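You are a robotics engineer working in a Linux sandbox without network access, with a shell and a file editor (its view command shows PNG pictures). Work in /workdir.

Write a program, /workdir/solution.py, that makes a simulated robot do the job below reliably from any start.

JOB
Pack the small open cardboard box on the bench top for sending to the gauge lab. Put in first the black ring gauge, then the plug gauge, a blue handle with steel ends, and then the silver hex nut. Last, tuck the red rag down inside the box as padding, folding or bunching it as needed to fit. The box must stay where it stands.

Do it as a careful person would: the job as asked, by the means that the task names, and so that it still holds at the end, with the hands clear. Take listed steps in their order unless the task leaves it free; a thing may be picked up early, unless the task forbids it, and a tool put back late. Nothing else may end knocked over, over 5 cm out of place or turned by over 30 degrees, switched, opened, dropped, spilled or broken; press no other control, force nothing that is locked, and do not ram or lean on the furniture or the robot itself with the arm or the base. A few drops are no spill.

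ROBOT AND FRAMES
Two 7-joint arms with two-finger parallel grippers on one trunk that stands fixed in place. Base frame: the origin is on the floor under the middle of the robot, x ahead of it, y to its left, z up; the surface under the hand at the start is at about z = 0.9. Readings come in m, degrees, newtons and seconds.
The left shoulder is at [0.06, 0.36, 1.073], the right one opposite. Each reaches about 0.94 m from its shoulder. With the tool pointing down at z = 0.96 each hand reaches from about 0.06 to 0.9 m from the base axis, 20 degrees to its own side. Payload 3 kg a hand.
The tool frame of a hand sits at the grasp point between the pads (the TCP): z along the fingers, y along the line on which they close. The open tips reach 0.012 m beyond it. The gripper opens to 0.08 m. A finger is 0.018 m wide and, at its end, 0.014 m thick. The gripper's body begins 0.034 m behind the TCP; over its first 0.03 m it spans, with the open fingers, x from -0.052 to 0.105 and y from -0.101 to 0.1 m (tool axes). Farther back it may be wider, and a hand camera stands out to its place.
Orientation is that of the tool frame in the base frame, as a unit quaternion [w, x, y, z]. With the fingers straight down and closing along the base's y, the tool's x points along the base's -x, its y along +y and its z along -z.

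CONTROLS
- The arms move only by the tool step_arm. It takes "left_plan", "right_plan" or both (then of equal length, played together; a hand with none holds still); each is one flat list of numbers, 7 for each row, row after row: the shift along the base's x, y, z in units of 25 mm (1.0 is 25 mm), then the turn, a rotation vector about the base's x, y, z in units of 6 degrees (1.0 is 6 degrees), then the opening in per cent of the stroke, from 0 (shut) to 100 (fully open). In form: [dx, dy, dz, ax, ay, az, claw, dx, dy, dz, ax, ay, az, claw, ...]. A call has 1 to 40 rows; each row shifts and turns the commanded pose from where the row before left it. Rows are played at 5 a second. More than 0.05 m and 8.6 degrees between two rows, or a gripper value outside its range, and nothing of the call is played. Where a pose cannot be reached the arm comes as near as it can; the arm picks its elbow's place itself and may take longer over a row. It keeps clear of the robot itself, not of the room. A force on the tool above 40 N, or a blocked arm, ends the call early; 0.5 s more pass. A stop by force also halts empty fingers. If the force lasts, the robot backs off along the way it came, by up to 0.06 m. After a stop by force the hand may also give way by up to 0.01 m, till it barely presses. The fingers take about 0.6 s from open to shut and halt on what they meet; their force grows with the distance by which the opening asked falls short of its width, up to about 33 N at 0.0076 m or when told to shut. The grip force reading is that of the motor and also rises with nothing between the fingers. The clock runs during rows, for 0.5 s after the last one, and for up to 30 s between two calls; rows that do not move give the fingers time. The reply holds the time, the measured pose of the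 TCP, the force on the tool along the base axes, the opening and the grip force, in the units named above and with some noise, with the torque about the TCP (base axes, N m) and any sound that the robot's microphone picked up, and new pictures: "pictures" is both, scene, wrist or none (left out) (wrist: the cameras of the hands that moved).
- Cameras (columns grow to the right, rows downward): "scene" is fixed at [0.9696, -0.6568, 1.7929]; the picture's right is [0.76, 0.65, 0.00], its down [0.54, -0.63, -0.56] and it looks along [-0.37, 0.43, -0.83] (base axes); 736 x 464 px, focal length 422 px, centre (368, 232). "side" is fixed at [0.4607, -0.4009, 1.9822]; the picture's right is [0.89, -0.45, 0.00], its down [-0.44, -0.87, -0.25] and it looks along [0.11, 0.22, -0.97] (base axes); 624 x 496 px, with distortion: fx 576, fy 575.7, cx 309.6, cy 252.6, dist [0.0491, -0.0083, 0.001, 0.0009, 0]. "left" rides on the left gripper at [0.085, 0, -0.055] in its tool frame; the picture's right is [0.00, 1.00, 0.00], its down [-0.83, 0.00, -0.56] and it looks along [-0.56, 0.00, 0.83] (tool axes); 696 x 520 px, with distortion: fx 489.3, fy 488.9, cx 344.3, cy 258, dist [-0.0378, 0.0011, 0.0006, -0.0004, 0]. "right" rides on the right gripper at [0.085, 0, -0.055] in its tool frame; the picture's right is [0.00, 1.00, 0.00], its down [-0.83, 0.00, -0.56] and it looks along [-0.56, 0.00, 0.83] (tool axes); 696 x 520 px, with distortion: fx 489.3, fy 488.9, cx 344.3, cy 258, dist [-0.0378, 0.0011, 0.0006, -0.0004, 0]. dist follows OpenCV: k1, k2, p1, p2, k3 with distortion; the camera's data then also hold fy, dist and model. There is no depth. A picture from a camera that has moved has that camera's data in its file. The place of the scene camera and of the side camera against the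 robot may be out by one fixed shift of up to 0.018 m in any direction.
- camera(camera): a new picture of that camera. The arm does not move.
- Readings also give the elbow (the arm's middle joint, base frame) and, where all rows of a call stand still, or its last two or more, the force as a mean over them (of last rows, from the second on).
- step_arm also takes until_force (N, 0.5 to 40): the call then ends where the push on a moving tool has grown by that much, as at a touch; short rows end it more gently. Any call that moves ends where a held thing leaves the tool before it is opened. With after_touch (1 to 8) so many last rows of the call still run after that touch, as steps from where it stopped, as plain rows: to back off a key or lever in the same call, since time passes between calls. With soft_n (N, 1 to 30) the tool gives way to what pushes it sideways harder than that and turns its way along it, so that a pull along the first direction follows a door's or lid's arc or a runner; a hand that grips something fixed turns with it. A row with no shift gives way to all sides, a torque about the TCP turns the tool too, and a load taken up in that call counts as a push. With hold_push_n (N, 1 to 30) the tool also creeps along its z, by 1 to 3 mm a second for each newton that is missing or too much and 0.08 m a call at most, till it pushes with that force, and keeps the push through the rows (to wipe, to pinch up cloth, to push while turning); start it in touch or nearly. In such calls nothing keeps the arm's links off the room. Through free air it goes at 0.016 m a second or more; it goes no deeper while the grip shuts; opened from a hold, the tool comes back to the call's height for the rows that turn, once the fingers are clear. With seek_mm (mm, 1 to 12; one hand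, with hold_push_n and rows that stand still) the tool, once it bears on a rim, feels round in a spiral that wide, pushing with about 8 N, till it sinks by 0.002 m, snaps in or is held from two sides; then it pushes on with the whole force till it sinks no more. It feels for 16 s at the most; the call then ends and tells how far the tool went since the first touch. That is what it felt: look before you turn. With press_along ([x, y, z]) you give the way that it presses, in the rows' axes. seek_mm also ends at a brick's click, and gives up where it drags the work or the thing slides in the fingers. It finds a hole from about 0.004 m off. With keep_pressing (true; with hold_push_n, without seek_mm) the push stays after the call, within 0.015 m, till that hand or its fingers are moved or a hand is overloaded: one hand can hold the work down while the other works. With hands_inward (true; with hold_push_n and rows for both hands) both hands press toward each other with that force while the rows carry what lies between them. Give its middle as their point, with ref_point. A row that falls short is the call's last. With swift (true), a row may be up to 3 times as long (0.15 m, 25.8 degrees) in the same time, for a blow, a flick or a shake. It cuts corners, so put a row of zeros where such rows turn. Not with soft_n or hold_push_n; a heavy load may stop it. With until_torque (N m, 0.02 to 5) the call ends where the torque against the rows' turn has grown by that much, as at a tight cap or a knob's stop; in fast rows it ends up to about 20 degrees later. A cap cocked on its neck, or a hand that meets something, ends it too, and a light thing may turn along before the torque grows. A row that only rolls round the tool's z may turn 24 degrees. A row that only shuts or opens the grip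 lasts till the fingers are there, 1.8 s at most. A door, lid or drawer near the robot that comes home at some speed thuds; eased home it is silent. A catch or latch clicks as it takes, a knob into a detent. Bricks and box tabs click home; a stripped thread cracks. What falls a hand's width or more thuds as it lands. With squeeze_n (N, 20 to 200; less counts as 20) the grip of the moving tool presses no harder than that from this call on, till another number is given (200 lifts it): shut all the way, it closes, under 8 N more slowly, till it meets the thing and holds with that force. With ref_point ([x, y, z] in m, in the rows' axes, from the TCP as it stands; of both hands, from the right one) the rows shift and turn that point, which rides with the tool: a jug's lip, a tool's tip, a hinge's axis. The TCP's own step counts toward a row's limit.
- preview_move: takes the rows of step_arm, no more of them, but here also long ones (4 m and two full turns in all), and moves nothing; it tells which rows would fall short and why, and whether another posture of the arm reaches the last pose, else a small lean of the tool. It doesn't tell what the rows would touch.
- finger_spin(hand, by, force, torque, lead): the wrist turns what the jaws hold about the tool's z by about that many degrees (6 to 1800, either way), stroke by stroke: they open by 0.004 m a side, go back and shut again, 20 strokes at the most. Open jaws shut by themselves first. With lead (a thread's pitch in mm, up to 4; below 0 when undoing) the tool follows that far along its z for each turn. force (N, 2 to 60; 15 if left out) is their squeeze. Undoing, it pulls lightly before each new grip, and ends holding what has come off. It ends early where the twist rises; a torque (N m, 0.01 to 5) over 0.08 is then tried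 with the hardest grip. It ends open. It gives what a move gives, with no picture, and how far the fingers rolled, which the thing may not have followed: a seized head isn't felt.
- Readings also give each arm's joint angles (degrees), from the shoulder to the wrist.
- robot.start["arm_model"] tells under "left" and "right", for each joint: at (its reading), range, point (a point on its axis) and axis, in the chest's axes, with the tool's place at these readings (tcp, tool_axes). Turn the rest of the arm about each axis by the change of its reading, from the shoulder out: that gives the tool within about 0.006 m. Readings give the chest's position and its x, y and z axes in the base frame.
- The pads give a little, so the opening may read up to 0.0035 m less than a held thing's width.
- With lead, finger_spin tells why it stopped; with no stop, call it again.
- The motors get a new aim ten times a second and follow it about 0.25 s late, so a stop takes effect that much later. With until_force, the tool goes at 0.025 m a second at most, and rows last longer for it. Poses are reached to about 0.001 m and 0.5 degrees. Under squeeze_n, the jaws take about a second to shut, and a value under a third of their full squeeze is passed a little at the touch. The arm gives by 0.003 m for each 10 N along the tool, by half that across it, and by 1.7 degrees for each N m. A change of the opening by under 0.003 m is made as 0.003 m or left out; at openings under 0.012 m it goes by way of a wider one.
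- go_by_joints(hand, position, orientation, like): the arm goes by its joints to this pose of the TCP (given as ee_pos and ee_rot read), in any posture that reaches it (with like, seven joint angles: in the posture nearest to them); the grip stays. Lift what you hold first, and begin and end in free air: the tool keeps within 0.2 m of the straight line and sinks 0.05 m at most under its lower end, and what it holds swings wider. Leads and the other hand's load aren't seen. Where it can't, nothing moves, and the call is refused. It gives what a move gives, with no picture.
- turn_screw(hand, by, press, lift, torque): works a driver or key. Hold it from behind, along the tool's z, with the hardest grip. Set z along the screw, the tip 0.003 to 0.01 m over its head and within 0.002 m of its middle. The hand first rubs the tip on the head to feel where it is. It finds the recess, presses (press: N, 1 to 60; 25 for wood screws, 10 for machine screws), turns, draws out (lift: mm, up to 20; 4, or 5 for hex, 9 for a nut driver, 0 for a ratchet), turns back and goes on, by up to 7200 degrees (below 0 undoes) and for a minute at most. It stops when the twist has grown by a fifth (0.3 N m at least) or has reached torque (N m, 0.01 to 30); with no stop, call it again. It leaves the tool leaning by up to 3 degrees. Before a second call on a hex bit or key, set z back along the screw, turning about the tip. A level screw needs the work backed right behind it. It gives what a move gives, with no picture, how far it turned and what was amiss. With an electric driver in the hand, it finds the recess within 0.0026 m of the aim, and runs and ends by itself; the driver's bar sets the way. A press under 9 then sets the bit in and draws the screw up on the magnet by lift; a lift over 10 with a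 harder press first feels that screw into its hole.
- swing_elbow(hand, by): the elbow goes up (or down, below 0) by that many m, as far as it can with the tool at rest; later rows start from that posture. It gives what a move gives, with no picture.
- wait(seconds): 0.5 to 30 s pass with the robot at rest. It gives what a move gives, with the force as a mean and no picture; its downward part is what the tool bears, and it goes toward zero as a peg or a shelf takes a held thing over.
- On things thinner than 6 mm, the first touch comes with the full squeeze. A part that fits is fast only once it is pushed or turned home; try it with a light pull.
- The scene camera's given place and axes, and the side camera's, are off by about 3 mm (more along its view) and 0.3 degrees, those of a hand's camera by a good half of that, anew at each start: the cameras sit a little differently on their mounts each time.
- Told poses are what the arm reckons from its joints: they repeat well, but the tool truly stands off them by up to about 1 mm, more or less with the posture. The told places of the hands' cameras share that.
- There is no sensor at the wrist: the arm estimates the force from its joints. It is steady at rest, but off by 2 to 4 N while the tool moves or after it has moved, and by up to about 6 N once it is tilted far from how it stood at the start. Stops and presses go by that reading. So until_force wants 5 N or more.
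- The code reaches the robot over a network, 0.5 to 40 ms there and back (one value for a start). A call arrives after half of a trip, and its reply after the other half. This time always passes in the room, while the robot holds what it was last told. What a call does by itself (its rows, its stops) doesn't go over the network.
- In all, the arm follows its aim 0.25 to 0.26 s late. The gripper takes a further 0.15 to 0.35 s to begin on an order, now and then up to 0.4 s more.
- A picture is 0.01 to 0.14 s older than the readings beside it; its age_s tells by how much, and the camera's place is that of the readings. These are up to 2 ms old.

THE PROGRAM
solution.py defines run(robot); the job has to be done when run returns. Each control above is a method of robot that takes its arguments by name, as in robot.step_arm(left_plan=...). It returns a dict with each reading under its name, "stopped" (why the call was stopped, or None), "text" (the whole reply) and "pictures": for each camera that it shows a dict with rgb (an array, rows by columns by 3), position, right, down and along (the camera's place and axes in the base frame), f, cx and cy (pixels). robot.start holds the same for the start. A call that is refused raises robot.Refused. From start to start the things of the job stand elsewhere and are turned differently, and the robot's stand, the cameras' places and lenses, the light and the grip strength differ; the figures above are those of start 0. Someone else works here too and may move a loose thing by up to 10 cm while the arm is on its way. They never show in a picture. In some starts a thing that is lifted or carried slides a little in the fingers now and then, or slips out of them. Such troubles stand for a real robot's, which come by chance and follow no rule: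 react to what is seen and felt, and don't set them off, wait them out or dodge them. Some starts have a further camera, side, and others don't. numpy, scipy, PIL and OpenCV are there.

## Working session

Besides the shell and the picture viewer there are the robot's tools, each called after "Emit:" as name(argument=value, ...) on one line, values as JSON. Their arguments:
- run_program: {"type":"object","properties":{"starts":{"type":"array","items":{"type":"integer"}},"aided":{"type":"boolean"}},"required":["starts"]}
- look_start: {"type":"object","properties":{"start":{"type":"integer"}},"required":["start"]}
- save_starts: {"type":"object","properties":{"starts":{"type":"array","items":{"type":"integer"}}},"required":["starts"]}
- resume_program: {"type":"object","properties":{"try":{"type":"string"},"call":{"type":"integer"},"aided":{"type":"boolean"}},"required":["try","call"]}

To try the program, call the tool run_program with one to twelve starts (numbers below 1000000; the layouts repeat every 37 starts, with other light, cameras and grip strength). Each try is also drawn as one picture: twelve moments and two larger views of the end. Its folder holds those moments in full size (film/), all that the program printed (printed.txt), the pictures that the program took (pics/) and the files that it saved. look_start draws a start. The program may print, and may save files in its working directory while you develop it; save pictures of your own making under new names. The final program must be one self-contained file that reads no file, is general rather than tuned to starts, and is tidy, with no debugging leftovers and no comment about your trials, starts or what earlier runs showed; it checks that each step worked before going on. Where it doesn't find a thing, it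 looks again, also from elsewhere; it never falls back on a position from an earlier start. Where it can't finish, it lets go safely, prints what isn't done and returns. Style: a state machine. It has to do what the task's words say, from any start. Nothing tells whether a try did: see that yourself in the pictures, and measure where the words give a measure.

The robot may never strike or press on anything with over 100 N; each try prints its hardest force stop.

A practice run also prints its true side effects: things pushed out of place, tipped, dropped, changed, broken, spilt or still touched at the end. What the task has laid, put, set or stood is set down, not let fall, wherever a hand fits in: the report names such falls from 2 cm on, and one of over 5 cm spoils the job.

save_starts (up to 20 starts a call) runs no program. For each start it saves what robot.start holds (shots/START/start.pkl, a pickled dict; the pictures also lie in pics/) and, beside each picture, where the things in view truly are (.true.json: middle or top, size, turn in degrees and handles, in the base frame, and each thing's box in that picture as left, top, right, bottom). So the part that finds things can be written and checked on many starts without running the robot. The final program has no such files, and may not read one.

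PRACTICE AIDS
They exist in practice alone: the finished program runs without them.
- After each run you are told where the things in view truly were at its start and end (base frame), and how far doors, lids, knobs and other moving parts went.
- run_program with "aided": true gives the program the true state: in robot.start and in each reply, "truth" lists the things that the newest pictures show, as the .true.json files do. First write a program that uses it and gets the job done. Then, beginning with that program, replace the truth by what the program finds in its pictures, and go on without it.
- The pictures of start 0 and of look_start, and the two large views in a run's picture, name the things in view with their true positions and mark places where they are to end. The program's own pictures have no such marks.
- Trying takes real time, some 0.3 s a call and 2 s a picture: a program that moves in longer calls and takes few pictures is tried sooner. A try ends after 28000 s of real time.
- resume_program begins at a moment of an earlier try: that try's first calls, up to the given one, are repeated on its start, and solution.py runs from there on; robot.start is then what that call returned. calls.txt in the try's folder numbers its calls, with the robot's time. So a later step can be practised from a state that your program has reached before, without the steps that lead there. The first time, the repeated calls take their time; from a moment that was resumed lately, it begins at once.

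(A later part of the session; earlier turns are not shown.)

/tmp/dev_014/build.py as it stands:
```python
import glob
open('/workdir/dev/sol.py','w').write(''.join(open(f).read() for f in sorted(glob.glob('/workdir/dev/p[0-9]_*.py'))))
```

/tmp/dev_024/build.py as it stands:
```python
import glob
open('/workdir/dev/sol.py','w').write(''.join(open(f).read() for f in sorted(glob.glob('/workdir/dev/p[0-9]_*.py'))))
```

```bash
cd /workdir/dev; python build.py; wc -l sol.py; sed -n 1,420p sol.py
```

```text
1386 sol.py
"""Pack the ring gauge, the plug gauge, the hex nut and the rag into the shipping box.

The hand cameras find the parts and the equipment round them by their known shapes.
Each grasp and each set-down is chosen among many hand poses for reach and clearance.
A part that the right hand cannot take from straight above is first brought nearer.
Lengths are in metres and angles in degrees, in the base frame unless said otherwise.
"""
import enum
import functools
import itertools
from dataclasses import dataclass, replace

import cv2
import numpy as np
from scipy.optimize import least_squares
from scipy.spatial import ConvexHull, cKDTree
from scipy.spatial.transform import Rotation

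BENCH = 0.9
UP = np.array([0.0, 0.0, 1.0])
STROKE = 0.08

RING, PLUG, NUT, RAG, BOX = "ring gauge", "plug gauge", "hex nut", "rag", "box"
TESTER, TRAY, PAN = "run-out tester", "parts tray", "crack tester"
PARTS = (RING, PLUG, NUT)

BOX_HALF = np.array([0.11, 0.08])
BOX_WALL = 0.004
BOX_FLOOR = BENCH + BOX_WALL
BOX_RIM = BENCH + 0.07
RAG_SIDE = 0.2
HEIGHT = {RING: 0.02, PLUG: 0.019, NUT: 0.015, RAG: 0.002}
WIDTH = {RING: 0.059, PLUG: 0.022, NUT: 0.031}
HANDLE_HALF = 0.035
PLUG_HALF = 0.062


# ---------------------------------------------------------------- geometry

def turn(yaw):
    """The rotation by yaw about the vertical."""
    return Rotation.from_euler("z", yaw, degrees=True).as_matrix()


def wrap(angle, period=360.0):
    return (angle + period / 2) % period - period / 2


def polygon(radius, sides):
    angle = np.linspace(0, 2 * np.pi, sides + 1)
    return radius * np.column_stack([np.cos(angle), np.sin(angle)])


def rectangle(half_x, half_y):
    return np.array([(1, 1), (-1, 1), (-1, -1), (1, -1), (1, 1)]) * [half_x, half_y]


def at_height(points, z):
    points = np.asarray(points, float)
    return np.concatenate([points, np.full(points.shape[:-1] + (1,), z)], axis=-1)


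def corners(*choices):
    """Every combination of the choices, one to a row."""
    return np.stack(np.meshgrid(*choices, indexing="ij"), -1).reshape(-1, len(choices)).astype(float)


@dataclass(frozen=True)
class Spot:
    """Where a thing stands: the middle of its foot, its turn about the vertical, and whether it may be on edge."""
    x: float
    y: float
    yaw: float = 0.0
    z: float = BENCH
    tumbled: bool = False

    @property
    def xy(self):
        return np.array([self.x, self.y])

    @property
    def foot(self):
        return np.array([self.x, self.y, self.z])

    def to_base(self, points):
        return np.asarray(points) @ turn(self.yaw).T + self.foot

    def to_own(self, points):
        return (np.asarray(points) - self.foot) @ turn(self.yaw)

    def covers(self, points, half):
        """Whether points lie over or under the rectangle with these half sides round the spot."""
        return (np.abs(self.to_own(points)[..., :2]) < half).all(-1)

    def distance(self, other):
        return float(np.linalg.norm(self.xy - other.xy))


# ---------------------------------------------------------------- the hand and the arm
# A pose is an array (x, y, z, yaw, roll, pitch). With all angles zero the fingers point
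# down and close along the base's y; a negative pitch raises the hand's camera.

FINGERS_DOWN = np.diag([-1.0, 1.0, -1.0])
SHOULDER = {"left": np.array([0.06, 0.36, 1.073]), "right": np.array([0.06, -0.36, 1.073])}
MID_TWIST = {"left": -45.0, "right": 45.0}
MAX_TWIST = 154.0
MAX_STRETCH = 0.718
CAMERA = np.array([0.085, 0.0, -0.055])
SIGHT = np.array([-0.5, 0.0, 0.866])


class Solid:
    """A convex body; distances are taken to its face planes, so they err on the safe side."""

    def __init__(self, *vertices):
        points = np.vstack(vertices)
        hull = ConvexHull(points)
        self.vertices = points[hull.vertices]
        self.planes = np.unique(hull.equations.round(5), axis=0)

    def distance(self, points):
        return (self.planes[:, :3] @ points.T + self.planes[:, 3:]).max(0).min(initial=1.0)


def slab(half_x, half_y, z):
    return corners((-half_x, half_x), (-half_y, half_y), [z])


BODY = [
    Solid(slab(0.019, 0.101, -0.034), slab(0.032, 0.101, -0.085), slab(0.032, 0.101, -0.107)),
    Solid(corners((-0.052, -0.02), (-0.016, 0.016), (-0.045, -0.078))),
    Solid([(x, y, z) for y in (-0.013, 0.013) for x, z in
           ((0.096, -0.048), (0.11, -0.067), (0.092, -0.08), (0.074, -0.06), (0.03, -0.085), (0.03, -0.095))]),
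    Solid(at_height(polygon(0.047, 8), -0.107), at_height(polygon(0.047, 8), -0.16),
          corners((0.065,), (-0.065,), (-0.11, -0.15))),
]


@functools.lru_cache(maxsize=None)
def finger_solids(opening):
    solids = []
    for side in (-1, 1):
        def section(half_x, inner, outer, z):
            return corners((-half_x, half_x), side * (opening / 2 + np.array([inner, outer])), [z])
        solids.append(Solid(section(0.009, 0, 0.014, 0.012), section(0.009, 0, 0.015, -0.005)))
        solids.append(Solid(section(0.009, 0, 0.015, -0.005), section(0.011, 0.004, 0.026, -0.022),
                            section(0.011, 0.004, 0.026, -0.034)))
    return solids


def frames(poses):
    """The tool axes of poses, as the columns of rotation matrices."""
    return Rotation.from_euler("ZXY", poses[..., 3:] * [1, 1, -1], degrees=True).as_matrix() @ FINGERS_DOWN


def depth_below(solids, poses):
    """How far the solids reach below the TCP."""
    return -(frames(poses)[..., 2, :] @ np.vstack([solid.vertices for solid in solids]).T).min(-1)


def backed_off(pose, distance):
    return pose - np.append(distance * frames(pose)[:, 2], np.zeros(3))


def shifted(pose, shift):
    return pose + np.append(shift, np.zeros(3))


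def bearing(side, points):
    return np.degrees(np.arctan2(points[..., 1] - SHOULDER[side][1], points[..., 0] - SHOULDER[side][0]))


def unwound(side, poses):
    """The poses with each yaw on the turn that the last joint can take."""
    poses = np.array(poses, float)
    middle = bearing(side, poses) + MID_TWIST[side]
    poses[..., 3] = middle + wrap(poses[..., 3] - middle)
    return poses


def wrist_of(side, poses):
    """The wrist's centre, its bending axis and the last joint's angle."""
    x, y, z = np.moveaxis(frames(poses), -1, 0)
    flange = poses[..., :3] - 0.207 * z
    hinge = np.cross(z, SHOULDER[side] - flange)
    hinge /= np.linalg.norm(hinge, axis=-1, keepdims=True)
    inward = np.cross(hinge, z)
    return flange + 0.088 * inward, hinge, np.degrees(np.arctan2((inward * y).sum(-1), (inward * x).sum(-1)))


def strain(side, poses, reserve=1.0):
    """What it costs the arm to take poses: near zero if easy, infinite if out of reach.

    The reserve leaves room for the way to a pose.
    """
    wrist, _, twist = wrist_of(side, poses)
    stretch = np.linalg.norm(wrist - SHOULDER[side], axis=-1)
    twist = np.abs(wrap(twist - MID_TWIST[side]))
    cost = 1000 * np.maximum(stretch - 0.7, 0) + 0.02 * twist + 0.3 * np.maximum(twist - 125, 0)
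    return np.where((stretch < MAX_STRETCH - 0.003 * reserve) & (twist < MAX_TWIST - 8 * reserve), cost, np.inf)


def leaned(side, pose):
    """The pose with the hand leaned no more than it takes to bring it within easy reach."""
    leans = corners([0], [0], [0], [0], range(-40, 41, 2), range(-40, 41, 2))
    return pose + leans[np.argmin(strain(side, pose + leans) + np.linalg.norm(leans, axis=1))]


# ---------------------------------------------------------------- what stands on the bench

def spaced(low, high, step):
    return np.linspace(low, high, int((high - low) / step) + 2)


def block(xs, ys, zs, step=0.006):
    """Points on the sides and the top of an upright block."""
    points = corners(*(spaced(*span, step) for span in (xs, ys, zs)))
    return points[np.isin(points[:, 0], xs) | np.isin(points[:, 1], ys) | (points[:, 2] == zs[1])]


def drum(radius, zs, step=0.005):
    """Points on an upright cylinder."""
    circles = [(radius, z) for z in spaced(*zs, step)] + [(r, z) for r in spaced(0, radius, step)[:-1] for z in zs]
    return np.vstack([at_height(polygon(r, int(7 * r / step) + 1), z) for r, z in circles])


def walls(half_x, half_y, height, step=0.005):
    """Points on the walls of an open box."""
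    points = block((-half_x, half_x), (-half_y, half_y), (0.0, height), step)
    return points[(np.abs(points[:, 0]) == half_x) | (np.abs(points[:, 1]) == half_y)]


# The run-out tester's own origin lies under its front roller. It is bolted to the bench,
# as is the crack tester to its right, so it also tells where that and the bench's edge are.
BENCH_EDGE = -0.41
SHAPES = {
    RING: drum(WIDTH[RING] / 2, (0.0, HEIGHT[RING])),
    NUT: drum(0.0155, (0.0, HEIGHT[NUT])),
    PLUG: np.vstack([drum(0.011, (-HANDLE_HALF, HANDLE_HALF)), drum(0.007, (-PLUG_HALF, PLUG_HALF))])[:, ::-1]
    * [1, 1, HEIGHT[PLUG] / WIDTH[PLUG]] + UP * HEIGHT[PLUG] / 2,
    BOX: np.vstack([walls(*BOX_HALF, 0.07), walls(*BOX_HALF - BOX_WALL, 0.07)]),
    TRAY: block((-0.1, 0.1), (-0.125, 0.125), (0.0, 0.026), 0.008),
    TESTER: np.vstack([
        block((-0.05, 0.1), (-0.12, 0.12), (0.0, 0.02)),
        block((-0.04, 0.1), (-0.11, 0.11), (0.02, 0.03), 0.008),
        block((-0.04, -0.024), (-0.136, 0.136), (0.0, 0.01)),
        block((-0.03, 0.07), (-0.118, -0.098), (0.02, 0.09)),
        block((-0.03, 0.07), (0.098, 0.118), (0.02, 0.09)),
        block((-0.018, 0.06), (-0.098, 0.098), (0.052, 0.088), 0.008),
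        block((0.07, 0.15), (-0.035, 0.035), (0.03, 0.24), 0.015),
        drum(0.051, (-0.16, -0.15))[:, [0, 2, 1]] + 0.07 * UP,
        drum(0.009, (-0.165, -0.118))[:, [0, 2, 1]] + 0.07 * UP,
        drum(0.009, (-0.222, -0.16))[:, [0, 2, 1]] + 0.115 * UP,
        block((-0.08, 0.01), (-1.03, -0.515), (0.0, 0.047), 0.012),
        block((0.01, 0.06), (-1.03, -0.515), (0.0, 0.13), 0.015),
        block((-0.03, 0.02), (-0.97, -0.93), (0.047, 0.24), 0.015)]),
}


def points_of(name, spot):
    """Points on a thing at its spot. A tumbled part is given the room that it needs on edge."""
    return spot.to_base(drum(WIDTH[name] / 2, (0.0, WIDTH[name])) if spot.tumbled else SHAPES[name])


class Obstacles:
    """The things at their spots, as one cloud of points."""

    def __init__(self, spots):
        self.spots = dict(spots)
        clouds = [points_of(name, spot) for name, spot in spots.items() if name in SHAPES]
        self.points = np.vstack(clouds + [np.zeros((1, 3))])
        self.tree = cKDTree(self.points)

    def without(self, *things):
        return Obstacles({name: spot for name, spot in self.spots.items() if name not in things})

    def gap(self, side, pose, solids):
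        """The least distance from the hand's solids, the wrist and the forearm; rough beyond 0.025."""
        own = frames(pose).T @ (self.points - pose[:3]).T
        near = own[:, (np.abs(own[0]) < 0.135) & (np.abs(own[1]) < 0.126) & (np.abs(own[2]) < 0.185)].T
        wrist, hinge, _ = wrist_of(side, pose)
        balls = np.array([wrist + along * (SHOULDER[side] - wrist) + across * hinge
                          for along in (0.0, 0.1, 0.2, 0.3) for across in (-0.06, 0.0, 0.06)])
        arm = min(self.tree.query(balls, distance_upper_bound=0.1)[0].min(), wrist[2] - BENCH) - 0.062
        return min(arm, *(solid.distance(near) for solid in solids))


# ---------------------------------------------------------------- seeing

class View:
    """A hand camera's picture, in colours relative to the bench top, the hand masked out."""

    def __init__(self, picture, solids, bench_colour=None, shift=0.0):
        self.camera = picture
        self.origin = np.asarray(picture["position"], float) + shift
        self.axes = np.array([picture["right"], picture["down"], picture["along"]], float)
        rgb = picture["rgb"].astype(np.float32) + 10
        free = np.ones(rgb.shape[:2], np.uint8)
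        for vertices in solids:
            cv2.fillConvexPoly(free, cv2.convexHull(self.project(vertices).astype(np.int32)), 0)
        self.free = cv2.erode(free, np.ones((15, 15), np.uint8))
        self.bench_colour = self.commonest_green(rgb) if bench_colour is None else bench_colour
        self.tones = np.log(rgb / self.bench_colour)

    def commonest_green(self, rgb):
        pixels = rgb[self.free > 0][::11]
        green = np.log(pixels[:, 1] ** 2 / pixels[:, 0] / pixels[:, 2])
        return np.median(pixels[(green > 0.08) & (np.abs(np.log(pixels[:, 0] / pixels[:, 2])) < 0.35)], axis=0)

    def project(self, points):
        x, y, z = np.moveaxis((np.asarray(points) - self.origin) @ self.axes.T, -1, 0)
        z = np.maximum(z, 1e-3)
        x, y = np.clip(x / z, -1.5, 1.5), np.clip(y / z, -1.5, 1.5)
        k1, k2, p1, p2 = self.camera.get("dist", np.zeros(4))[:4]
        r2 = x * x + y * y
        scale = 1 + k1 * r2 + k2 * r2 * r2
        u = x * scale + 2 * p1 * x * y + p2 * (r2 + 2 * x * x)
        v = y * scale + p1 * (r2 + 2 * y * y) + 2 * p2 * x * y
        f = self.camera["f"]
        return np.stack([f * u + self.camera["cx"], self.camera.get("fy", f) * v + self.camera["cy"]], -1)

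    def sample(self, points, blur=0.0):
        """The tones at a 2-D array of points, and whether each point is in the picture."""
        u, v = np.moveaxis(self.project(points).astype(np.float32), -1, 0)
        tones = cv2.GaussianBlur(self.tones, (0, 0), blur) if blur > 0.5 else self.tones
        return (cv2.remap(tones, u, v, cv2.INTER_LINEAR, borderMode=cv2.BORDER_REPLICATE),
                cv2.remap(self.free, u, v, cv2.INTER_NEAREST) > 0)

    def from_above(self, grid, z):
        """The picture laid on the level z, as seen from straight above."""
        distance = np.linalg.norm([*grid.centre, z] - self.origin)
        return self.sample(at_height(grid.points, z), 0.4 * grid.cell * self.camera["f"] / distance)


class Grid:
    """Square cells round a centre; rows run along x and columns along y."""

    def __init__(self, centre, half, cell):
        self.centre, self.cell = np.asarray(centre, float), cell
        steps = np.arange(-round(half / cell), round(half / cell) + 1) * cell
        self.points = self.centre + np.stack(np.meshgrid(steps, steps, indexing="ij"), -1)

    def within(self, half):
        return np.abs(self.points - self.centre).max(-1) <= half


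def redness(tones):
    return tones[..., 0] - tones[..., 1]


def blueness(tones):
    return tones[..., 2] - tones[..., 1]


def is_red(tones):
    return (redness(tones) > 0.42) & (redness(tones) + 3.0 * blueness(tones) > 0.5)


def is_blue(tones):
    return (blueness(tones) > 0.26) & (blueness(tones) - redness(tones) > 0.38)


def is_card(tones):
    return (redness(tones) > 0.14) & (blueness(tones) < -0.05) & ~is_red(tones)


def is_dark(tones):
    return tones[..., 1] < -0.3


def is_grey(tones):
    return (blueness(tones) > 0.04) & (np.abs(redness(tones) - 0.08) < 0.2)


def is_steel(tones):
    return is_grey(tones) & (tones[..., 1] > -0.6)


def is_black(tones):
    """Black steel, which a highlight can make as bright as the bench."""
    return is_grey(tones) & (tones[..., 1] < 0.3)


def is_green(tones):
    return redness(tones) + blueness(tones) < 0.1


def is_box_inside(tones):
    return is_card(tones) | is_red(tones)


@dataclass(frozen=True)
class Template:
    """A thing's edges, as (height, polyline), and its faces, as (height, contours, colour test)."""
    edges: list
    faces: list
    period: float = 0.0


TEMPLATES = {
    RING: Template(
        edges=[(0.019, polygon(0.029, 48)), (0.02, polygon(0.0135, 24)), (0.001, polygon(0.029, 48))],
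        faces=[(0.02, [polygon(0.027, 24), polygon(0.016, 24)], is_black),
               (0.002, [polygon(0.027, 24), polygon(0.017, 24)], lambda tones: is_dark(tones) | is_black(tones))]),
    NUT: Template(
        edges=[(0.015, polygon(0.0148, 6)), (0.015, polygon(0.009, 6))],
        faces=[(0.015, [polygon(0.0135, 6), polygon(0.0105, 6)], is_steel)], period=60),
    BOX: Template(
        edges=[(0.07, rectangle(*BOX_HALF - 0.0005)), (0.07, rectangle(*BOX_HALF - 0.0045))],
        faces=[(0.07, [rectangle(*BOX_HALF), rectangle(*BOX_HALF - 0.015)], is_box_inside)], period=180),
    TRAY: Template(
        edges=[(0.024, rectangle(0.094, 0.119)), (0.024, rectangle(0.089, 0.114))],
        faces=[(0.024, [rectangle(0.09, 0.115), rectangle(0.07, 0.095)], is_grey),
               (0.012, [rectangle(0.135, 0.16), rectangle(0.11, 0.135)], is_green)], period=180),
    TESTER: Template(
        edges=[(0.02, [(-0.05, -0.11), (-0.05, 0.11)]), (0.03, [(-0.04, -0.11), (-0.04, 0.11)]),
               (0.057, [(-0.012, -0.095), (-0.012, 0.095)]),
               (0.003, [(-0.04, -0.12), (-0.04, -0.135), (-0.024, -0.135)]),
               (0.003, [(-0.04, 0.12), (-0.04, 0.135), (-0.024, 0.135)]),
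               (0.078, [(-0.015, -0.095), (0.05, -0.095)]), (0.078, [(-0.015, 0.095), (0.05, 0.095)])],
```

```bash
cd /workdir/dev; sed -n 420,900p sol.py
```

```text
               (0.078, [(-0.015, -0.095), (0.05, -0.095)]), (0.078, [(-0.015, 0.095), (0.05, 0.095)])],
        faces=[(0.078, [rectangle(0.03, 0.085) + [0.02, 0.0]], is_grey),
               (0.03, [rectangle(0.018, 0.09) + [-0.018, 0.0]], is_green),
               (0.01, [rectangle(0.005, 0.1) + [-0.05, 0.0]], lambda tones: is_dark(tones) & is_green(tones))]),
}

# Edges on the camera's side of an open finger, as (y, z) in the tool frame.
FINGER_EDGES = [((0.0492, -0.0045), (0.0492, 0.009)), ((0.041, 0.0098), (0.048, 0.0098)),
                ((0.047, -0.0063), (0.0405, -0.0128))]


def mount_error(picture, position, rotation):
    """How far a hand camera sits from its told place, in tool axes, from its view of the open fingers."""
    view = View(picture, [], bench_colour=np.ones(3, np.float32))
    edges = np.array([[(0.009, side * y, z) for y, z in edge] for edge in FINGER_EDGES for side in (-1, 1)])
    along = edges[:, 1] - edges[:, 0]
    points = edges[:, None, 0] + np.linspace(0, 1, 8)[None, :, None] * along[:, None]
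    across = np.cross(along, [1, 0, 0])
    across *= 0.0003 / np.linalg.norm(across, axis=1, keepdims=True)
    error = np.zeros(3)
    for step, count in ((0.0006, 12), (0.00015, 5)):
        steps = np.arange(-count, count + 1) * step
        trials = error + corners(steps, steps, steps)
        sides = []
        for offset in (across, -across):
            moved = (points + offset[:, None]).reshape(1, -1, 3) - trials[:, None]
            sides.append(view.sample(moved @ rotation.T + position, 1.2)[0][..., 1])
        contrast = np.abs((sides[0] - sides[1]).reshape(len(trials), len(edges), -1).mean(2))
        error = trials[np.sqrt(contrast).sum(1).argmax()]
    return error


def edge_field(tones, seen, cell):
    """Edge direction, doubled, as two channels; near unit length on clear edges of any contrast."""
    tones = cv2.GaussianBlur(tones, (0, 0), 0.8)
    layers = np.dstack([tones[..., 1], 1.5 * redness(tones), 1.5 * blueness(tones)])
    gx, gy = np.gradient(layers, axis=(0, 1))
    energy = (gx * gx + gy * gy).sum(-1)
    faint = min(0.03, 25 * cell) ** 2
    norm = np.maximum(energy, 1.5 * cv2.GaussianBlur(energy, (0, 0), max(1.5, 0.0015 / cell))) + faint
    return np.dstack([(gx * gx - gy * gy).sum(-1), (2 * gx * gy).sum(-1)]) * (seen / norm)[..., None]


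def edge_kernel(line, yaw, cell, radius):
    """The edge field that a polyline should leave, and the polyline's length."""
    line = np.asarray(line) @ turn(yaw)[:2, :2].T
    kernel = np.zeros((2 * radius + 1, 2 * radius + 1, 2), np.float32)
    for a, b in zip(line, line[1:]):
        length = np.linalg.norm(b - a)
        count = int(2 * length / cell) + 1
        cells = np.rint((a + np.outer((np.arange(count) + 0.5) / count, b - a)) / cell).astype(int) + radius
        doubled = 2 * np.arctan2(*(b - a)[::-1]) + np.pi
        np.add.at(kernel, tuple(cells.T), np.array([np.cos(doubled), np.sin(doubled)]) * length / count)
    return kernel, np.linalg.norm(np.diff(line, axis=0), axis=1).sum()


def face_kernel(contours, yaw, cell, radius):
    kernel = np.zeros((2 * radius + 1, 2 * radius + 1), np.uint8)
    cells = [np.rint(16 * ((c @ turn(yaw)[:2, :2].T)[:, ::-1] / cell + radius)).astype(np.int32) for c in contours]
    cv2.fillPoly(kernel, cells, 1, shift=4)
    return kernel.astype(np.float32) / kernel.sum()


def correlate(image, kernel):
    return cv2.filter2D(image.astype(np.float32), -1, kernel, borderType=cv2.BORDER_CONSTANT)


def match(view, template, near, reach, cell, yaws, count=1):
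    """The best fits of a template within reach of a spot, as (score, spot)."""
    lines = [line for _, line in template.edges] + [c for _, contours, _ in template.faces for c in contours]
    radius = int(max(np.linalg.norm(line, axis=1).max() for line in lines) / cell) + 2
    grid = Grid(near.xy, reach + (radius + 2) * cell, cell)
    levels = {z: view.from_above(grid, near.z + z) for z in {f[0] for f in template.edges + template.faces}}
    fields = {z: edge_field(*levels[z], cell) for z in {z for z, _ in template.edges}}
    votes = [(test(levels[z][0]) - 0.5) * levels[z][1] for z, _, test in template.faces]
    best = np.zeros(grid.points.shape[:2])
    best_yaw = np.zeros_like(best)
    for yaw in yaws:
        kernels = [(z, *edge_kernel(line, yaw, cell, radius)) for z, line in template.edges]
        score = np.zeros_like(best)
        for level, field in fields.items():
            kernel = sum(k for z, k, _ in kernels if z == level)
            score += correlate(field[..., 0], kernel[..., 0]) + correlate(field[..., 1], kernel[..., 1])
        score *= grid.within(reach) / sum(length for _, _, length in kernels)
        for vote, (_, contours, _) in zip(votes, template.faces):
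            share = 0.5 + correlate(vote, face_kernel(contours, yaw, cell, radius))
            score *= np.clip((share - 0.3) / 0.5, 0, 1)
        best_yaw[score > best] = yaw
        best = np.maximum(best, score)
    fits = []
    for _ in range(count):
        peak = np.unravel_index(best.argmax(), best.shape)
        fits.append((best[peak], Spot(*grid.points[peak], best_yaw[peak], near.z)))
        best[np.linalg.norm(grid.points - grid.points[peak], axis=-1) < radius * cell / 2] = 0
    return fits


def find_template(view, name, near, reach):
    """Fits of a thing's template, coarse then fine, as (score, spot)."""
    template = TEMPLATES[name]
    cell, fine_cell, step = (0.001, 0.0005, 10) if name in PARTS else (0.003, 0.0008, 4)
    yaws = np.arange(0, max(template.period, 1), step)
    fine_yaws = np.linspace(-0.6, 0.6, 7) * step if template.period else np.zeros(1)
    fits = []
    for score, spot in match(view, template, near, reach, cell, yaws, count=3):
        if score > 0.12:
            fits += match(view, template, spot, 2.5 * cell, fine_cell, spot.yaw + fine_yaws)
    return fits


def blobs(mask, grid, close):
    """The cell centres of each patch of a mask, gaps up to close being bridged."""
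    size = int(close / grid.cell) | 1
    mask = cv2.morphologyEx(mask.astype(np.uint8), cv2.MORPH_OPEN, np.ones((3, 3), np.uint8))
    mask = cv2.morphologyEx(mask, cv2.MORPH_CLOSE, np.ones((size, size), np.uint8))
    count, labels = cv2.connectedComponents(mask)
    return [grid.points[labels == i] for i in range(1, count)]


def bounding_rectangle(points, z):
    """The least rectangle round points, as a spot turned to its longer side, its length and its width."""
    middle, sides, yaw = cv2.minAreaRect(points.astype(np.float32) * 1000)
    return Spot(*np.divide(middle, 1000), yaw + 90 * (sides[1] > sides[0]), z), max(sides) / 1000, min(sides) / 1000


def handle_outline(eye, spot, level):
    """The corners of the handle's upper faces that face the eye, cast from it onto a level."""
    side = (spot.to_own(eye) - UP * HEIGHT[PLUG] / 2) * [0, 1, 1]
    section = [(-0.005, 0.0185), (0.005, 0.0185)]
    section += [(sign * 0.01, 0.0095) for sign in (-1, 1) if side @ [0, sign * 0.87, 0.5] > 0.01]
    points = spot.to_base([(x, y, z) for x in (-HANDLE_HALF, HANDLE_HALF) for y, z in section])
    return eye[:2] + (points[:, :2] - eye[:2]) * (eye[2] - level) / (eye[2] - points[:, 2:])


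def find_plug(view, near, reach):
    """Blue patches with the handle's outline, as (score, spot)."""
    grid, level = Grid(near.xy, reach + PLUG_HALF, 0.001), near.z + 0.014
    tones, seen = view.from_above(grid, level)
    fits = []
    for points in blobs(is_blue(tones) & seen, grid, 0.009):
        guess, length, width = bounding_rectangle(points, near.z)
        if 0.05 < length < 0.13 and 0.01 < width < 0.06:
            directions = turn(guess.yaw)[:2, :2] @ polygon(1, 16)[1:].T
            extents = (points @ directions).max(0)

            def misfit(trial):
                return (handle_outline(view.origin, Spot(*trial, near.z), level) @ directions).max(0) - extents

            fit = least_squares(misfit, [guess.x, guess.y, guess.yaw], x_scale=[0.001, 0.001, 1],
                                loss="soft_l1", f_scale=0.001)
            fits.append((1 - np.abs(fit.fun).mean() / 0.007, Spot(*fit.x, near.z)))
    return fits


def find_tumbled(view, name, near, reach):
    """Grey patches the size of the ring or the nut standing on edge, as (score, spot)."""
    grid = Grid(near.xy, reach + WIDTH[name], 0.001)
    tones, seen = view.from_above(grid, near.z + 0.75 * WIDTH[name])
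    tones = cv2.GaussianBlur(tones, (0, 0), 1.0)
    tint, green = redness(tones) + blueness(tones), (is_green(tones) & seen).astype(np.float32)
    tint -= cv2.blur(tint * green, (101, 101)) / (cv2.blur(green, (101, 101)) + 0.01)
    edge = grid.points[cv2.erode(seen.astype(np.uint8), np.ones((9, 9), np.uint8)) < seen]
    fits = []
    for points in blobs((tint > 0.075) & (tint < 0.4) & is_grey(tones) & seen, grid, 0.004):
        spot, length, width = bounding_rectangle(points, near.z)
        whole = np.linalg.norm(edge - spot.xy, axis=1).min(initial=1.0) > 0.6 * length
        solid = len(points) * grid.cell ** 2 > 0.55 * length * width
        if whole and solid and 0.65 < length / WIDTH[name] < 1.35 and width > 0.7 * HEIGHT[name]:
            fits.append((0.2 - 0.1 * spot.distance(near), replace(spot, tumbled=True)))
    return fits


def find_rag(view, near, reach):
    """Red patches, as (share of the spread rag's area, spot)."""
    grid = Grid(near.xy, reach + RAG_SIDE / 2, 0.003)
    tones, seen = view.from_above(grid, near.z)
    return [(len(points) * (grid.cell / RAG_SIDE) ** 2,
             Spot(*points.mean(0), bounding_rectangle(points, near.z)[0].yaw, near.z))
            for points in blobs(is_red(tones) & seen, grid, 0.012)]


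RIM = np.array([point for point in walls(*BOX_HALF - 0.001, 0.07) if point[2] == 0.07])
LEAST_SCORE = {RING: 0.3, PLUG: 0.5, NUT: 0.36, RAG: 0.1, BOX: 0.42, TRAY: 0.31, TESTER: 0.33}


def find(view, name, near, reach):
    """The good fits of a thing within about reach of a spot, as (score, spot)."""
    if name == PLUG:
        fits = find_plug(view, near, reach)
    elif name == RAG:
        fits = find_rag(view, near, reach)
    else:
        fits = find_template(view, name, near, reach)
    fits = [(score, spot) for score, spot in fits if score > LEAST_SCORE[name]]
    return fits + (find_tumbled(view, name, near, reach) if near.tumbled else [])


def shows_box(view, box):
    """Whether as much of the box's rim as the picture holds lies where it should."""
    seen = view.sample(box.to_base(RIM)[None])[1].mean()
    score, _ = match(view, TEMPLATES[BOX], box, 0.004, 0.0008, [box.yaw])[0]
    return seen > 0.1 and score > 0.33 * seen * min(0.4 + seen, 1)


def find_stray(view, box, known):
    """Patches in the box that are neither card nor among the known points, as (area, spot)."""
    grid = Grid(box.xy, 0.14, 0.002)
    points = at_height(grid.points, BOX_FLOOR + 0.01)
    tones, seen = view.sample(points, 1.0)
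    at_rim = view.origin + (points - view.origin) * (view.origin[2] - BOX_RIM) / (view.origin[2] - points[..., 2:])
    inside = box.covers(at_rim, BOX_HALF - 0.008)
    apart = known.tree.query(points)[0] > 0.008
    patches = blobs(seen & inside & apart & ~is_box_inside(tones), grid, 0.01)
    return [(len(patch), Spot(*patch.mean(0), 0.0, BOX_FLOOR, True)) for patch in patches if len(patch) > 60]


def rag_change(before, after, rag):
    """The share of the bench top round the rag that is red in only one of two views."""
    grid = Grid(rag.xy, RAG_SIDE, 0.003)
    (old, old_seen), (new, new_seen) = (view.from_above(grid, rag.z) for view in (before, after))
    return (is_red(old) != is_red(new))[old_seen & new_seen].mean()


def rag_on_rim(view, box):
    """The points of the box's rim that the rag covers in a view, in the box's own frame."""
    tones, seen = view.sample(box.to_base(RIM)[None], 1.5)
    return RIM[(is_red(tones) & seen)[0]]

# ---------------------------------------------------------------- planning

TRAVEL_GAP = 0.02
GOOD_GAP = 0.01
LEAST_GAP = 0.002
HOVER = 0.09
NEAR = 0.035
TIP_HEIGHT = 0.003
RELEASE = 0.012
SLOTS = {RING: (0.045, 0.025), PLUG: (0.045, 0.0), NUT: (0.04, -0.037)}


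class Trouble(Exception):
    """A step could not be planned or did not work."""


@dataclass(frozen=True)
class Plan:
    side: str
    pose: np.ndarray
    opening: float
    cost: float
    gap: float
    skew: float = 0.0


@dataclass(frozen=True)
class Style:
    """The ways to take a thing: its symmetry, how askew the jaws may close, and the other choices."""
    period: float
    skew: float
    openings: tuple
    rolls: tuple = (0,)
    shifts: tuple = (0.0,)


STYLES = {
    RING: Style(5, 0, (0.08, 0.07), shifts=(0.0, -0.005, 0.005, -0.011, 0.011)),
    PLUG: Style(180, 55, (0.046, 0.034, 0.06, 0.08), (0, -7, 7), (0.0, -0.012, 0.012, -0.024, 0.024)),
    NUT: Style(60, 15, (0.054, 0.042), (0, -7, 7), (0.0, -0.007, 0.007)),
    RAG: Style(90, 15, (0.08,), shifts=(0.0, -0.03, 0.03)),
}


def cheapest(costs, gaps_at):
    """The index, full cost and gap of the best candidate; tight gaps cost extra.

    gaps_at(index) yields a candidate's gaps, and is asked no further than needed.
    """
    best = (None, np.inf, 0.0)
    for index in np.argsort(costs):
        if costs[index] >= best[1]:
            break
        gap = GOOD_GAP
        for found in gaps_at(index):
            gap = min(gap, found)
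            cost = costs[index] + 1e6 * (GOOD_GAP - gap) ** 2
            if gap < LEAST_GAP or cost >= best[1]:
                break
        else:
            best = (index, cost, gap)
    return best


def tip_heights(name, poses, openings, spots):
    """How far the lower fingertip is to stay over the bench: less for a rolled hand, more over the rag."""
    tips = (openings[:, None] / 2 + 0.014) * frames(poses)[:, :, 1]
    height = WIDTH[name] / 2 - 0.011 if spots[name].tumbled else TIP_HEIGHT
    on_rag = spots[RAG].covers(poses[:, :3] + [tips, -tips], RAG_SIDE / 2 + 0.01).any(0) & (name != RAG)
    return np.maximum(height - np.abs(tips[:, 2]), 0.001) + 0.003 * on_rag


def plan_grasp(side, name, obstacles, leanings=()):
    """The best grasp of a thing by one hand, which comes in along its fingers; None if there is none.

    Each leaning is a pose and what it costs, or saves, to turn the hand like that.
    """
    style, spot = STYLES[name], obstacles.spots[name]
    turns = [t for t in range(0, 360, 5) if abs(wrap(t, style.period)) <= style.skew]
    turns, roll, pitch, shift, opening = corners(turns, style.rolls, range(-55, 36, 5),
                                                 style.shifts, style.openings).T
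    skew = np.abs(wrap(turns, style.period))
    poses = np.column_stack([np.tile(spot.foot + UP * HEIGHT[name] / 2, (len(turns), 1)),
                             spot.yaw + turns, roll, pitch])
    along = np.radians(spot.yaw + (0 if name == PLUG else turns))
    poses[:, 0] += shift * np.cos(along)
    poses[:, 1] += shift * np.sin(along)
    rise = tip_heights(name, poses, opening, obstacles.spots) - HEIGHT[name] / 2
    for value in style.openings:
        rise[opening == value] += depth_below(finger_solids(value), poses[opening == value])
    closing = frames(poses)[:, :, 1]
    poses[:, :3] += rise[:, None] * (UP - closing * closing[:, 2:]) / (1 - closing[:, 2:] ** 2)
    poses = unwound(side, poses)
    shallow = (opening / 2 + 0.014) * np.abs(closing[:, 2])
    costs = (strain(side, poses) + np.abs(pitch) + 0.5 * np.maximum(pitch, 0) + 1e6 * shallow ** 2
             + skew + 600 * np.abs(shift) + 50 * opening)
    for pose, cost in leanings:
        costs += cost * np.maximum(1 - np.abs(poses[:, 3:] - pose[3:]).sum(1) / 25, 0)
    costs[poses[:, 2] - depth_below(BODY, poses) < BENCH + 0.006] = np.inf
    if name == PLUG:
        costs[opening * np.cos(np.radians(skew)) < WIDTH[PLUG] + 0.012 * np.sin(np.radians(skew))] = np.inf

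    def gaps_at(index):
        solids = BODY + finger_solids(opening[index])
        for distance in np.linspace(0, HOVER, 7):
            yield obstacles.gap(side, backed_off(poses[index], distance), solids)
        hover = backed_off(poses[index], HOVER)
        yield obstacles.gap(side, hover, solids) - GOOD_GAP if np.isfinite(strain(side, hover)) else 0.0

    index, cost, gap = cheapest(costs, gaps_at)
    return None if index is None else Plan(side, poses[index], opening[index], cost, gap, skew[index])


def plan_nudge(side, obstacles):
    """A cost, the side and three poses for the shut fingers: beside one end of the plug, at it, and drawn in.

    This turns a plug that lies across the arm's way at the limit of its reach. None if there is no room.
    """
    plug, others = obstacles.spots[PLUG], obstacles.without(PLUG)
    turns = [t for t in range(0, 360, 5) if abs(wrap(t - 90, 180)) <= 30]
    end, turns, pitch = corners((-1, 1), turns, range(-55, 36, 5)).T
    inward = np.full(len(end), np.sign(plug.to_own(SHOULDER[side])[1]))
    ways = np.zeros((3, len(end), 6))
    for way, (along, across) in zip(ways, ((0.086, 0.0), (0.064, 0.0), (0.038, 0.037))):
        way[:, :3] = plug.to_base(at_height(np.column_stack([along * end, across * inward]), TIP_HEIGHT))
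    ways[:, :, 3], ways[:, :, 5] = plug.yaw + turns, pitch
    ways[:, :, 2] += depth_below(finger_solids(0.0), ways[0])
    ways[:, :, 3] = unwound(side, ways[0])[:, 3]
    solids = BODY + finger_solids(0.0)

    def gaps_at(index):
        for distance in np.linspace(0, HOVER, 7):
            yield obstacles.gap(side, backed_off(ways[0, index], distance), solids)
        for pose in (*ways[1:, index], backed_off(ways[2, index], NEAR)):
            yield others.gap(side, pose, solids)

    away = np.linalg.norm(ways[1, :, :3] - SHOULDER[side], axis=1)
    costs = strain(side, ways[0]) + np.abs(pitch) + np.abs(wrap(turns - 90, 180)) + 1000 * away
    index, cost, _ = cheapest(costs, gaps_at)
    return None if index is None else (cost, side, ways[:, index])


def plan_set_down(side, poses, costs, floor, width, load, obstacles, top):
    """The best of the poses, each lowered till the load meets the floor, to be reached from the height top."""
    opening = round(width + RELEASE, 3)
    poses = unwound(side, poses)
    poses[:, 2] += floor + depth_below(finger_solids(round(width, 3)) + [load], poses)
    solids = BODY + finger_solids(opening) + [load]

    def gaps_at(index):
        for z in spaced(poses[index, 2], top, 0.015):
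            yield obstacles.gap(side, np.r_[poses[index, :2], z, poses[index, 3:]], solids)

    costs = costs + np.maximum(strain(side, poses), strain(side, shifted(poses, HOVER * UP)))
    index, cost, gap = cheapest(costs, gaps_at)
    return None if index is None else Plan(side, poses[index], opening, cost, gap)


def plan_stow(name, grasp, width, load, obstacles):
    """A set-down in the box by the right hand.

    The hand's body is nearly as long as the box, so it is rolled till one end clears the rim.
    """
    box = obstacles.spots[BOX]
    along, across, half_turn, roll, lean, fall = corners(
        np.arange(-0.06, 0.061, 0.005), np.arange(-0.045, 0.046, 0.0075), (-90, 90),
        (10, 12.5, 15, 17.5), (0, -5, 5), (0.0, 0.006, 0.012, 0.025)).T
    points = box.to_base(np.column_stack([along, across, fall - box.z]))
    poses = np.column_stack([points, box.yaw + half_turn, -roll * np.sign(along * half_turn), grasp.pose[5] + lean])
    aside = np.column_stack([np.abs(along), across]) - SLOTS[name]
    costs = 500 * np.linalg.norm(aside, axis=1) + 0.5 * roll + np.abs(lean) + 2000 * fall
    return plan_set_down("right", poses, costs, BOX_FLOOR, width, load, obstacles, BOX_RIM + 0.05)


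def plan_relay(grasp, width, load, obstacles):
    """A set-down, with the grasp's tilt, on free bench top that the right hand reaches from straight above."""
    edge = obstacles.spots[TESTER].x + BENCH_EDGE
    choices = corners(edge + np.arange(0.07, 0.3, 0.02), np.arange(-0.3, 0.3, 0.02), [0.0], range(-90, 91, 30))
    points, swing = choices[:, :3], choices[:, 3]
    yaw = bearing(grasp.side, points) + grasp.pose[3] - bearing(grasp.side, grasp.pose) + swing
    poses = np.column_stack([points, yaw, np.tile(grasp.pose[4:], (len(points), 1))])
    away = np.linalg.norm(points[:, :2] - SHOULDER["right"][:2], axis=1)
    room = obstacles.tree.query(points + (BENCH + 0.01) * UP)[0]
    on_rag = obstacles.spots[RAG].covers(points, RAG_SIDE / 2 + 0.05)
    costs = (20 * np.linalg.norm(points[:, :2] - grasp.pose[:2], axis=1) + 300 * np.maximum(away - 0.72, 0)
             + 1000 * np.maximum(0.09 - room, 0) + 25 * on_rag + 0.1 * np.abs(swing))
    costs[away > 0.77] = np.inf
    return plan_set_down(grasp.side, poses, costs, BENCH, width, load, obstacles, BENCH + 0.06)


def viewpoints(side, target, distance, obstacles):
    """Free poses in reach that put the target in the middle of the hand's picture, one for each way round."""
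    found, solids = [], BODY + finger_solids(STROKE)
    for yaw in (0, 60, 180, -60, 120):
        yaw = bearing(side, target) + yaw * np.sign(MID_TWIST[side])
        poses = np.array([[*target, yaw, 0, pitch] for pitch in (-20, -5, -35, 10, -50)])
        poses[:, :3] -= frames(poses) @ (CAMERA + distance * SIGHT)
        poses = unwound(side, poses[strain(side, poses) < 8])
        found += [pose for pose in poses if obstacles.gap(side, pose, solids) > TRAVEL_GAP][:1]
    return found


def line(start, end, step=0.02):
    """Poses from after start up to end, one for each row."""
    count = max(np.linalg.norm(end[:3] - start[:3]) / step, np.abs(end[3:] - start[3:]).sum() / 7, 1)
    return np.linspace(start, end, int(np.ceil(count)) + 1)[1:]


def plan_route(side, start, goal, solids, obstacles):
    """Poses through free air from start to goal, rising only as far as the things on the way ask."""
    def gap(pose):
        return min(obstacles.gap(side, pose, solids), pose[2] - depth_below(solids, pose) - BENCH)

    def free_height(pose):
        lifts = (lift for lift in np.arange(0, 0.3, 0.01) if gap(shifted(pose, lift * UP)) >= TRAVEL_GAP)
        return pose[2] + next(lifts, 0.3)

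    least = min(0.7 * TRAVEL_GAP, gap(start) - 0.001, gap(goal) - 0.001)
    for retreat in (0.0, 0.06, 0.15):
        first, last = (shifted(pose, turn(bearing(side, pose)) @ [-retreat, 0, 0]) for pose in (start, goal))
        level = np.vstack([first, line(first, last)])
        steps = np.arange(len(level))
        slopes = 0.02 * np.maximum(np.abs(steps - steps[:, None]) - 1, 0)
        level[:, 2] = (np.array([free_height(pose) for pose in level]) - slopes).max(1)
        path = np.vstack([line(start, level[0]), level[1:], line(level[-1], goal)])
        if np.isfinite(strain(side, path[2:], reserve=0)).all() and all(gap(pose) > least for pose in path):
            return path
    raise Trouble(f"there is no free way for the {side} hand")


# ---------------------------------------------------------------- driving an arm

TOUCH = 7.0


class Arm:
    """One arm with its gripper, its camera and what it holds."""

    def __init__(self, robot, side):
        self.robot, self.side = robot, side
        self.reading = robot.start
        self.opening = STROKE
        self.load = None
        self.mount_errors = []
        self.bench_colour = None

    @property
    def pose(self):
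        w, x, y, z = self.reading[f"{self.side}_ee_rot"]
        frame = Rotation.from_quat([x, y, z, w]).as_matrix() @ FINGERS_DOWN
        angles = Rotation.from_matrix(frame).as_euler("ZXY", degrees=True) * [1, 1, -1]
        return unwound(self.side, [*self.reading[f"{self.side}_ee_pos"], *angles])
```

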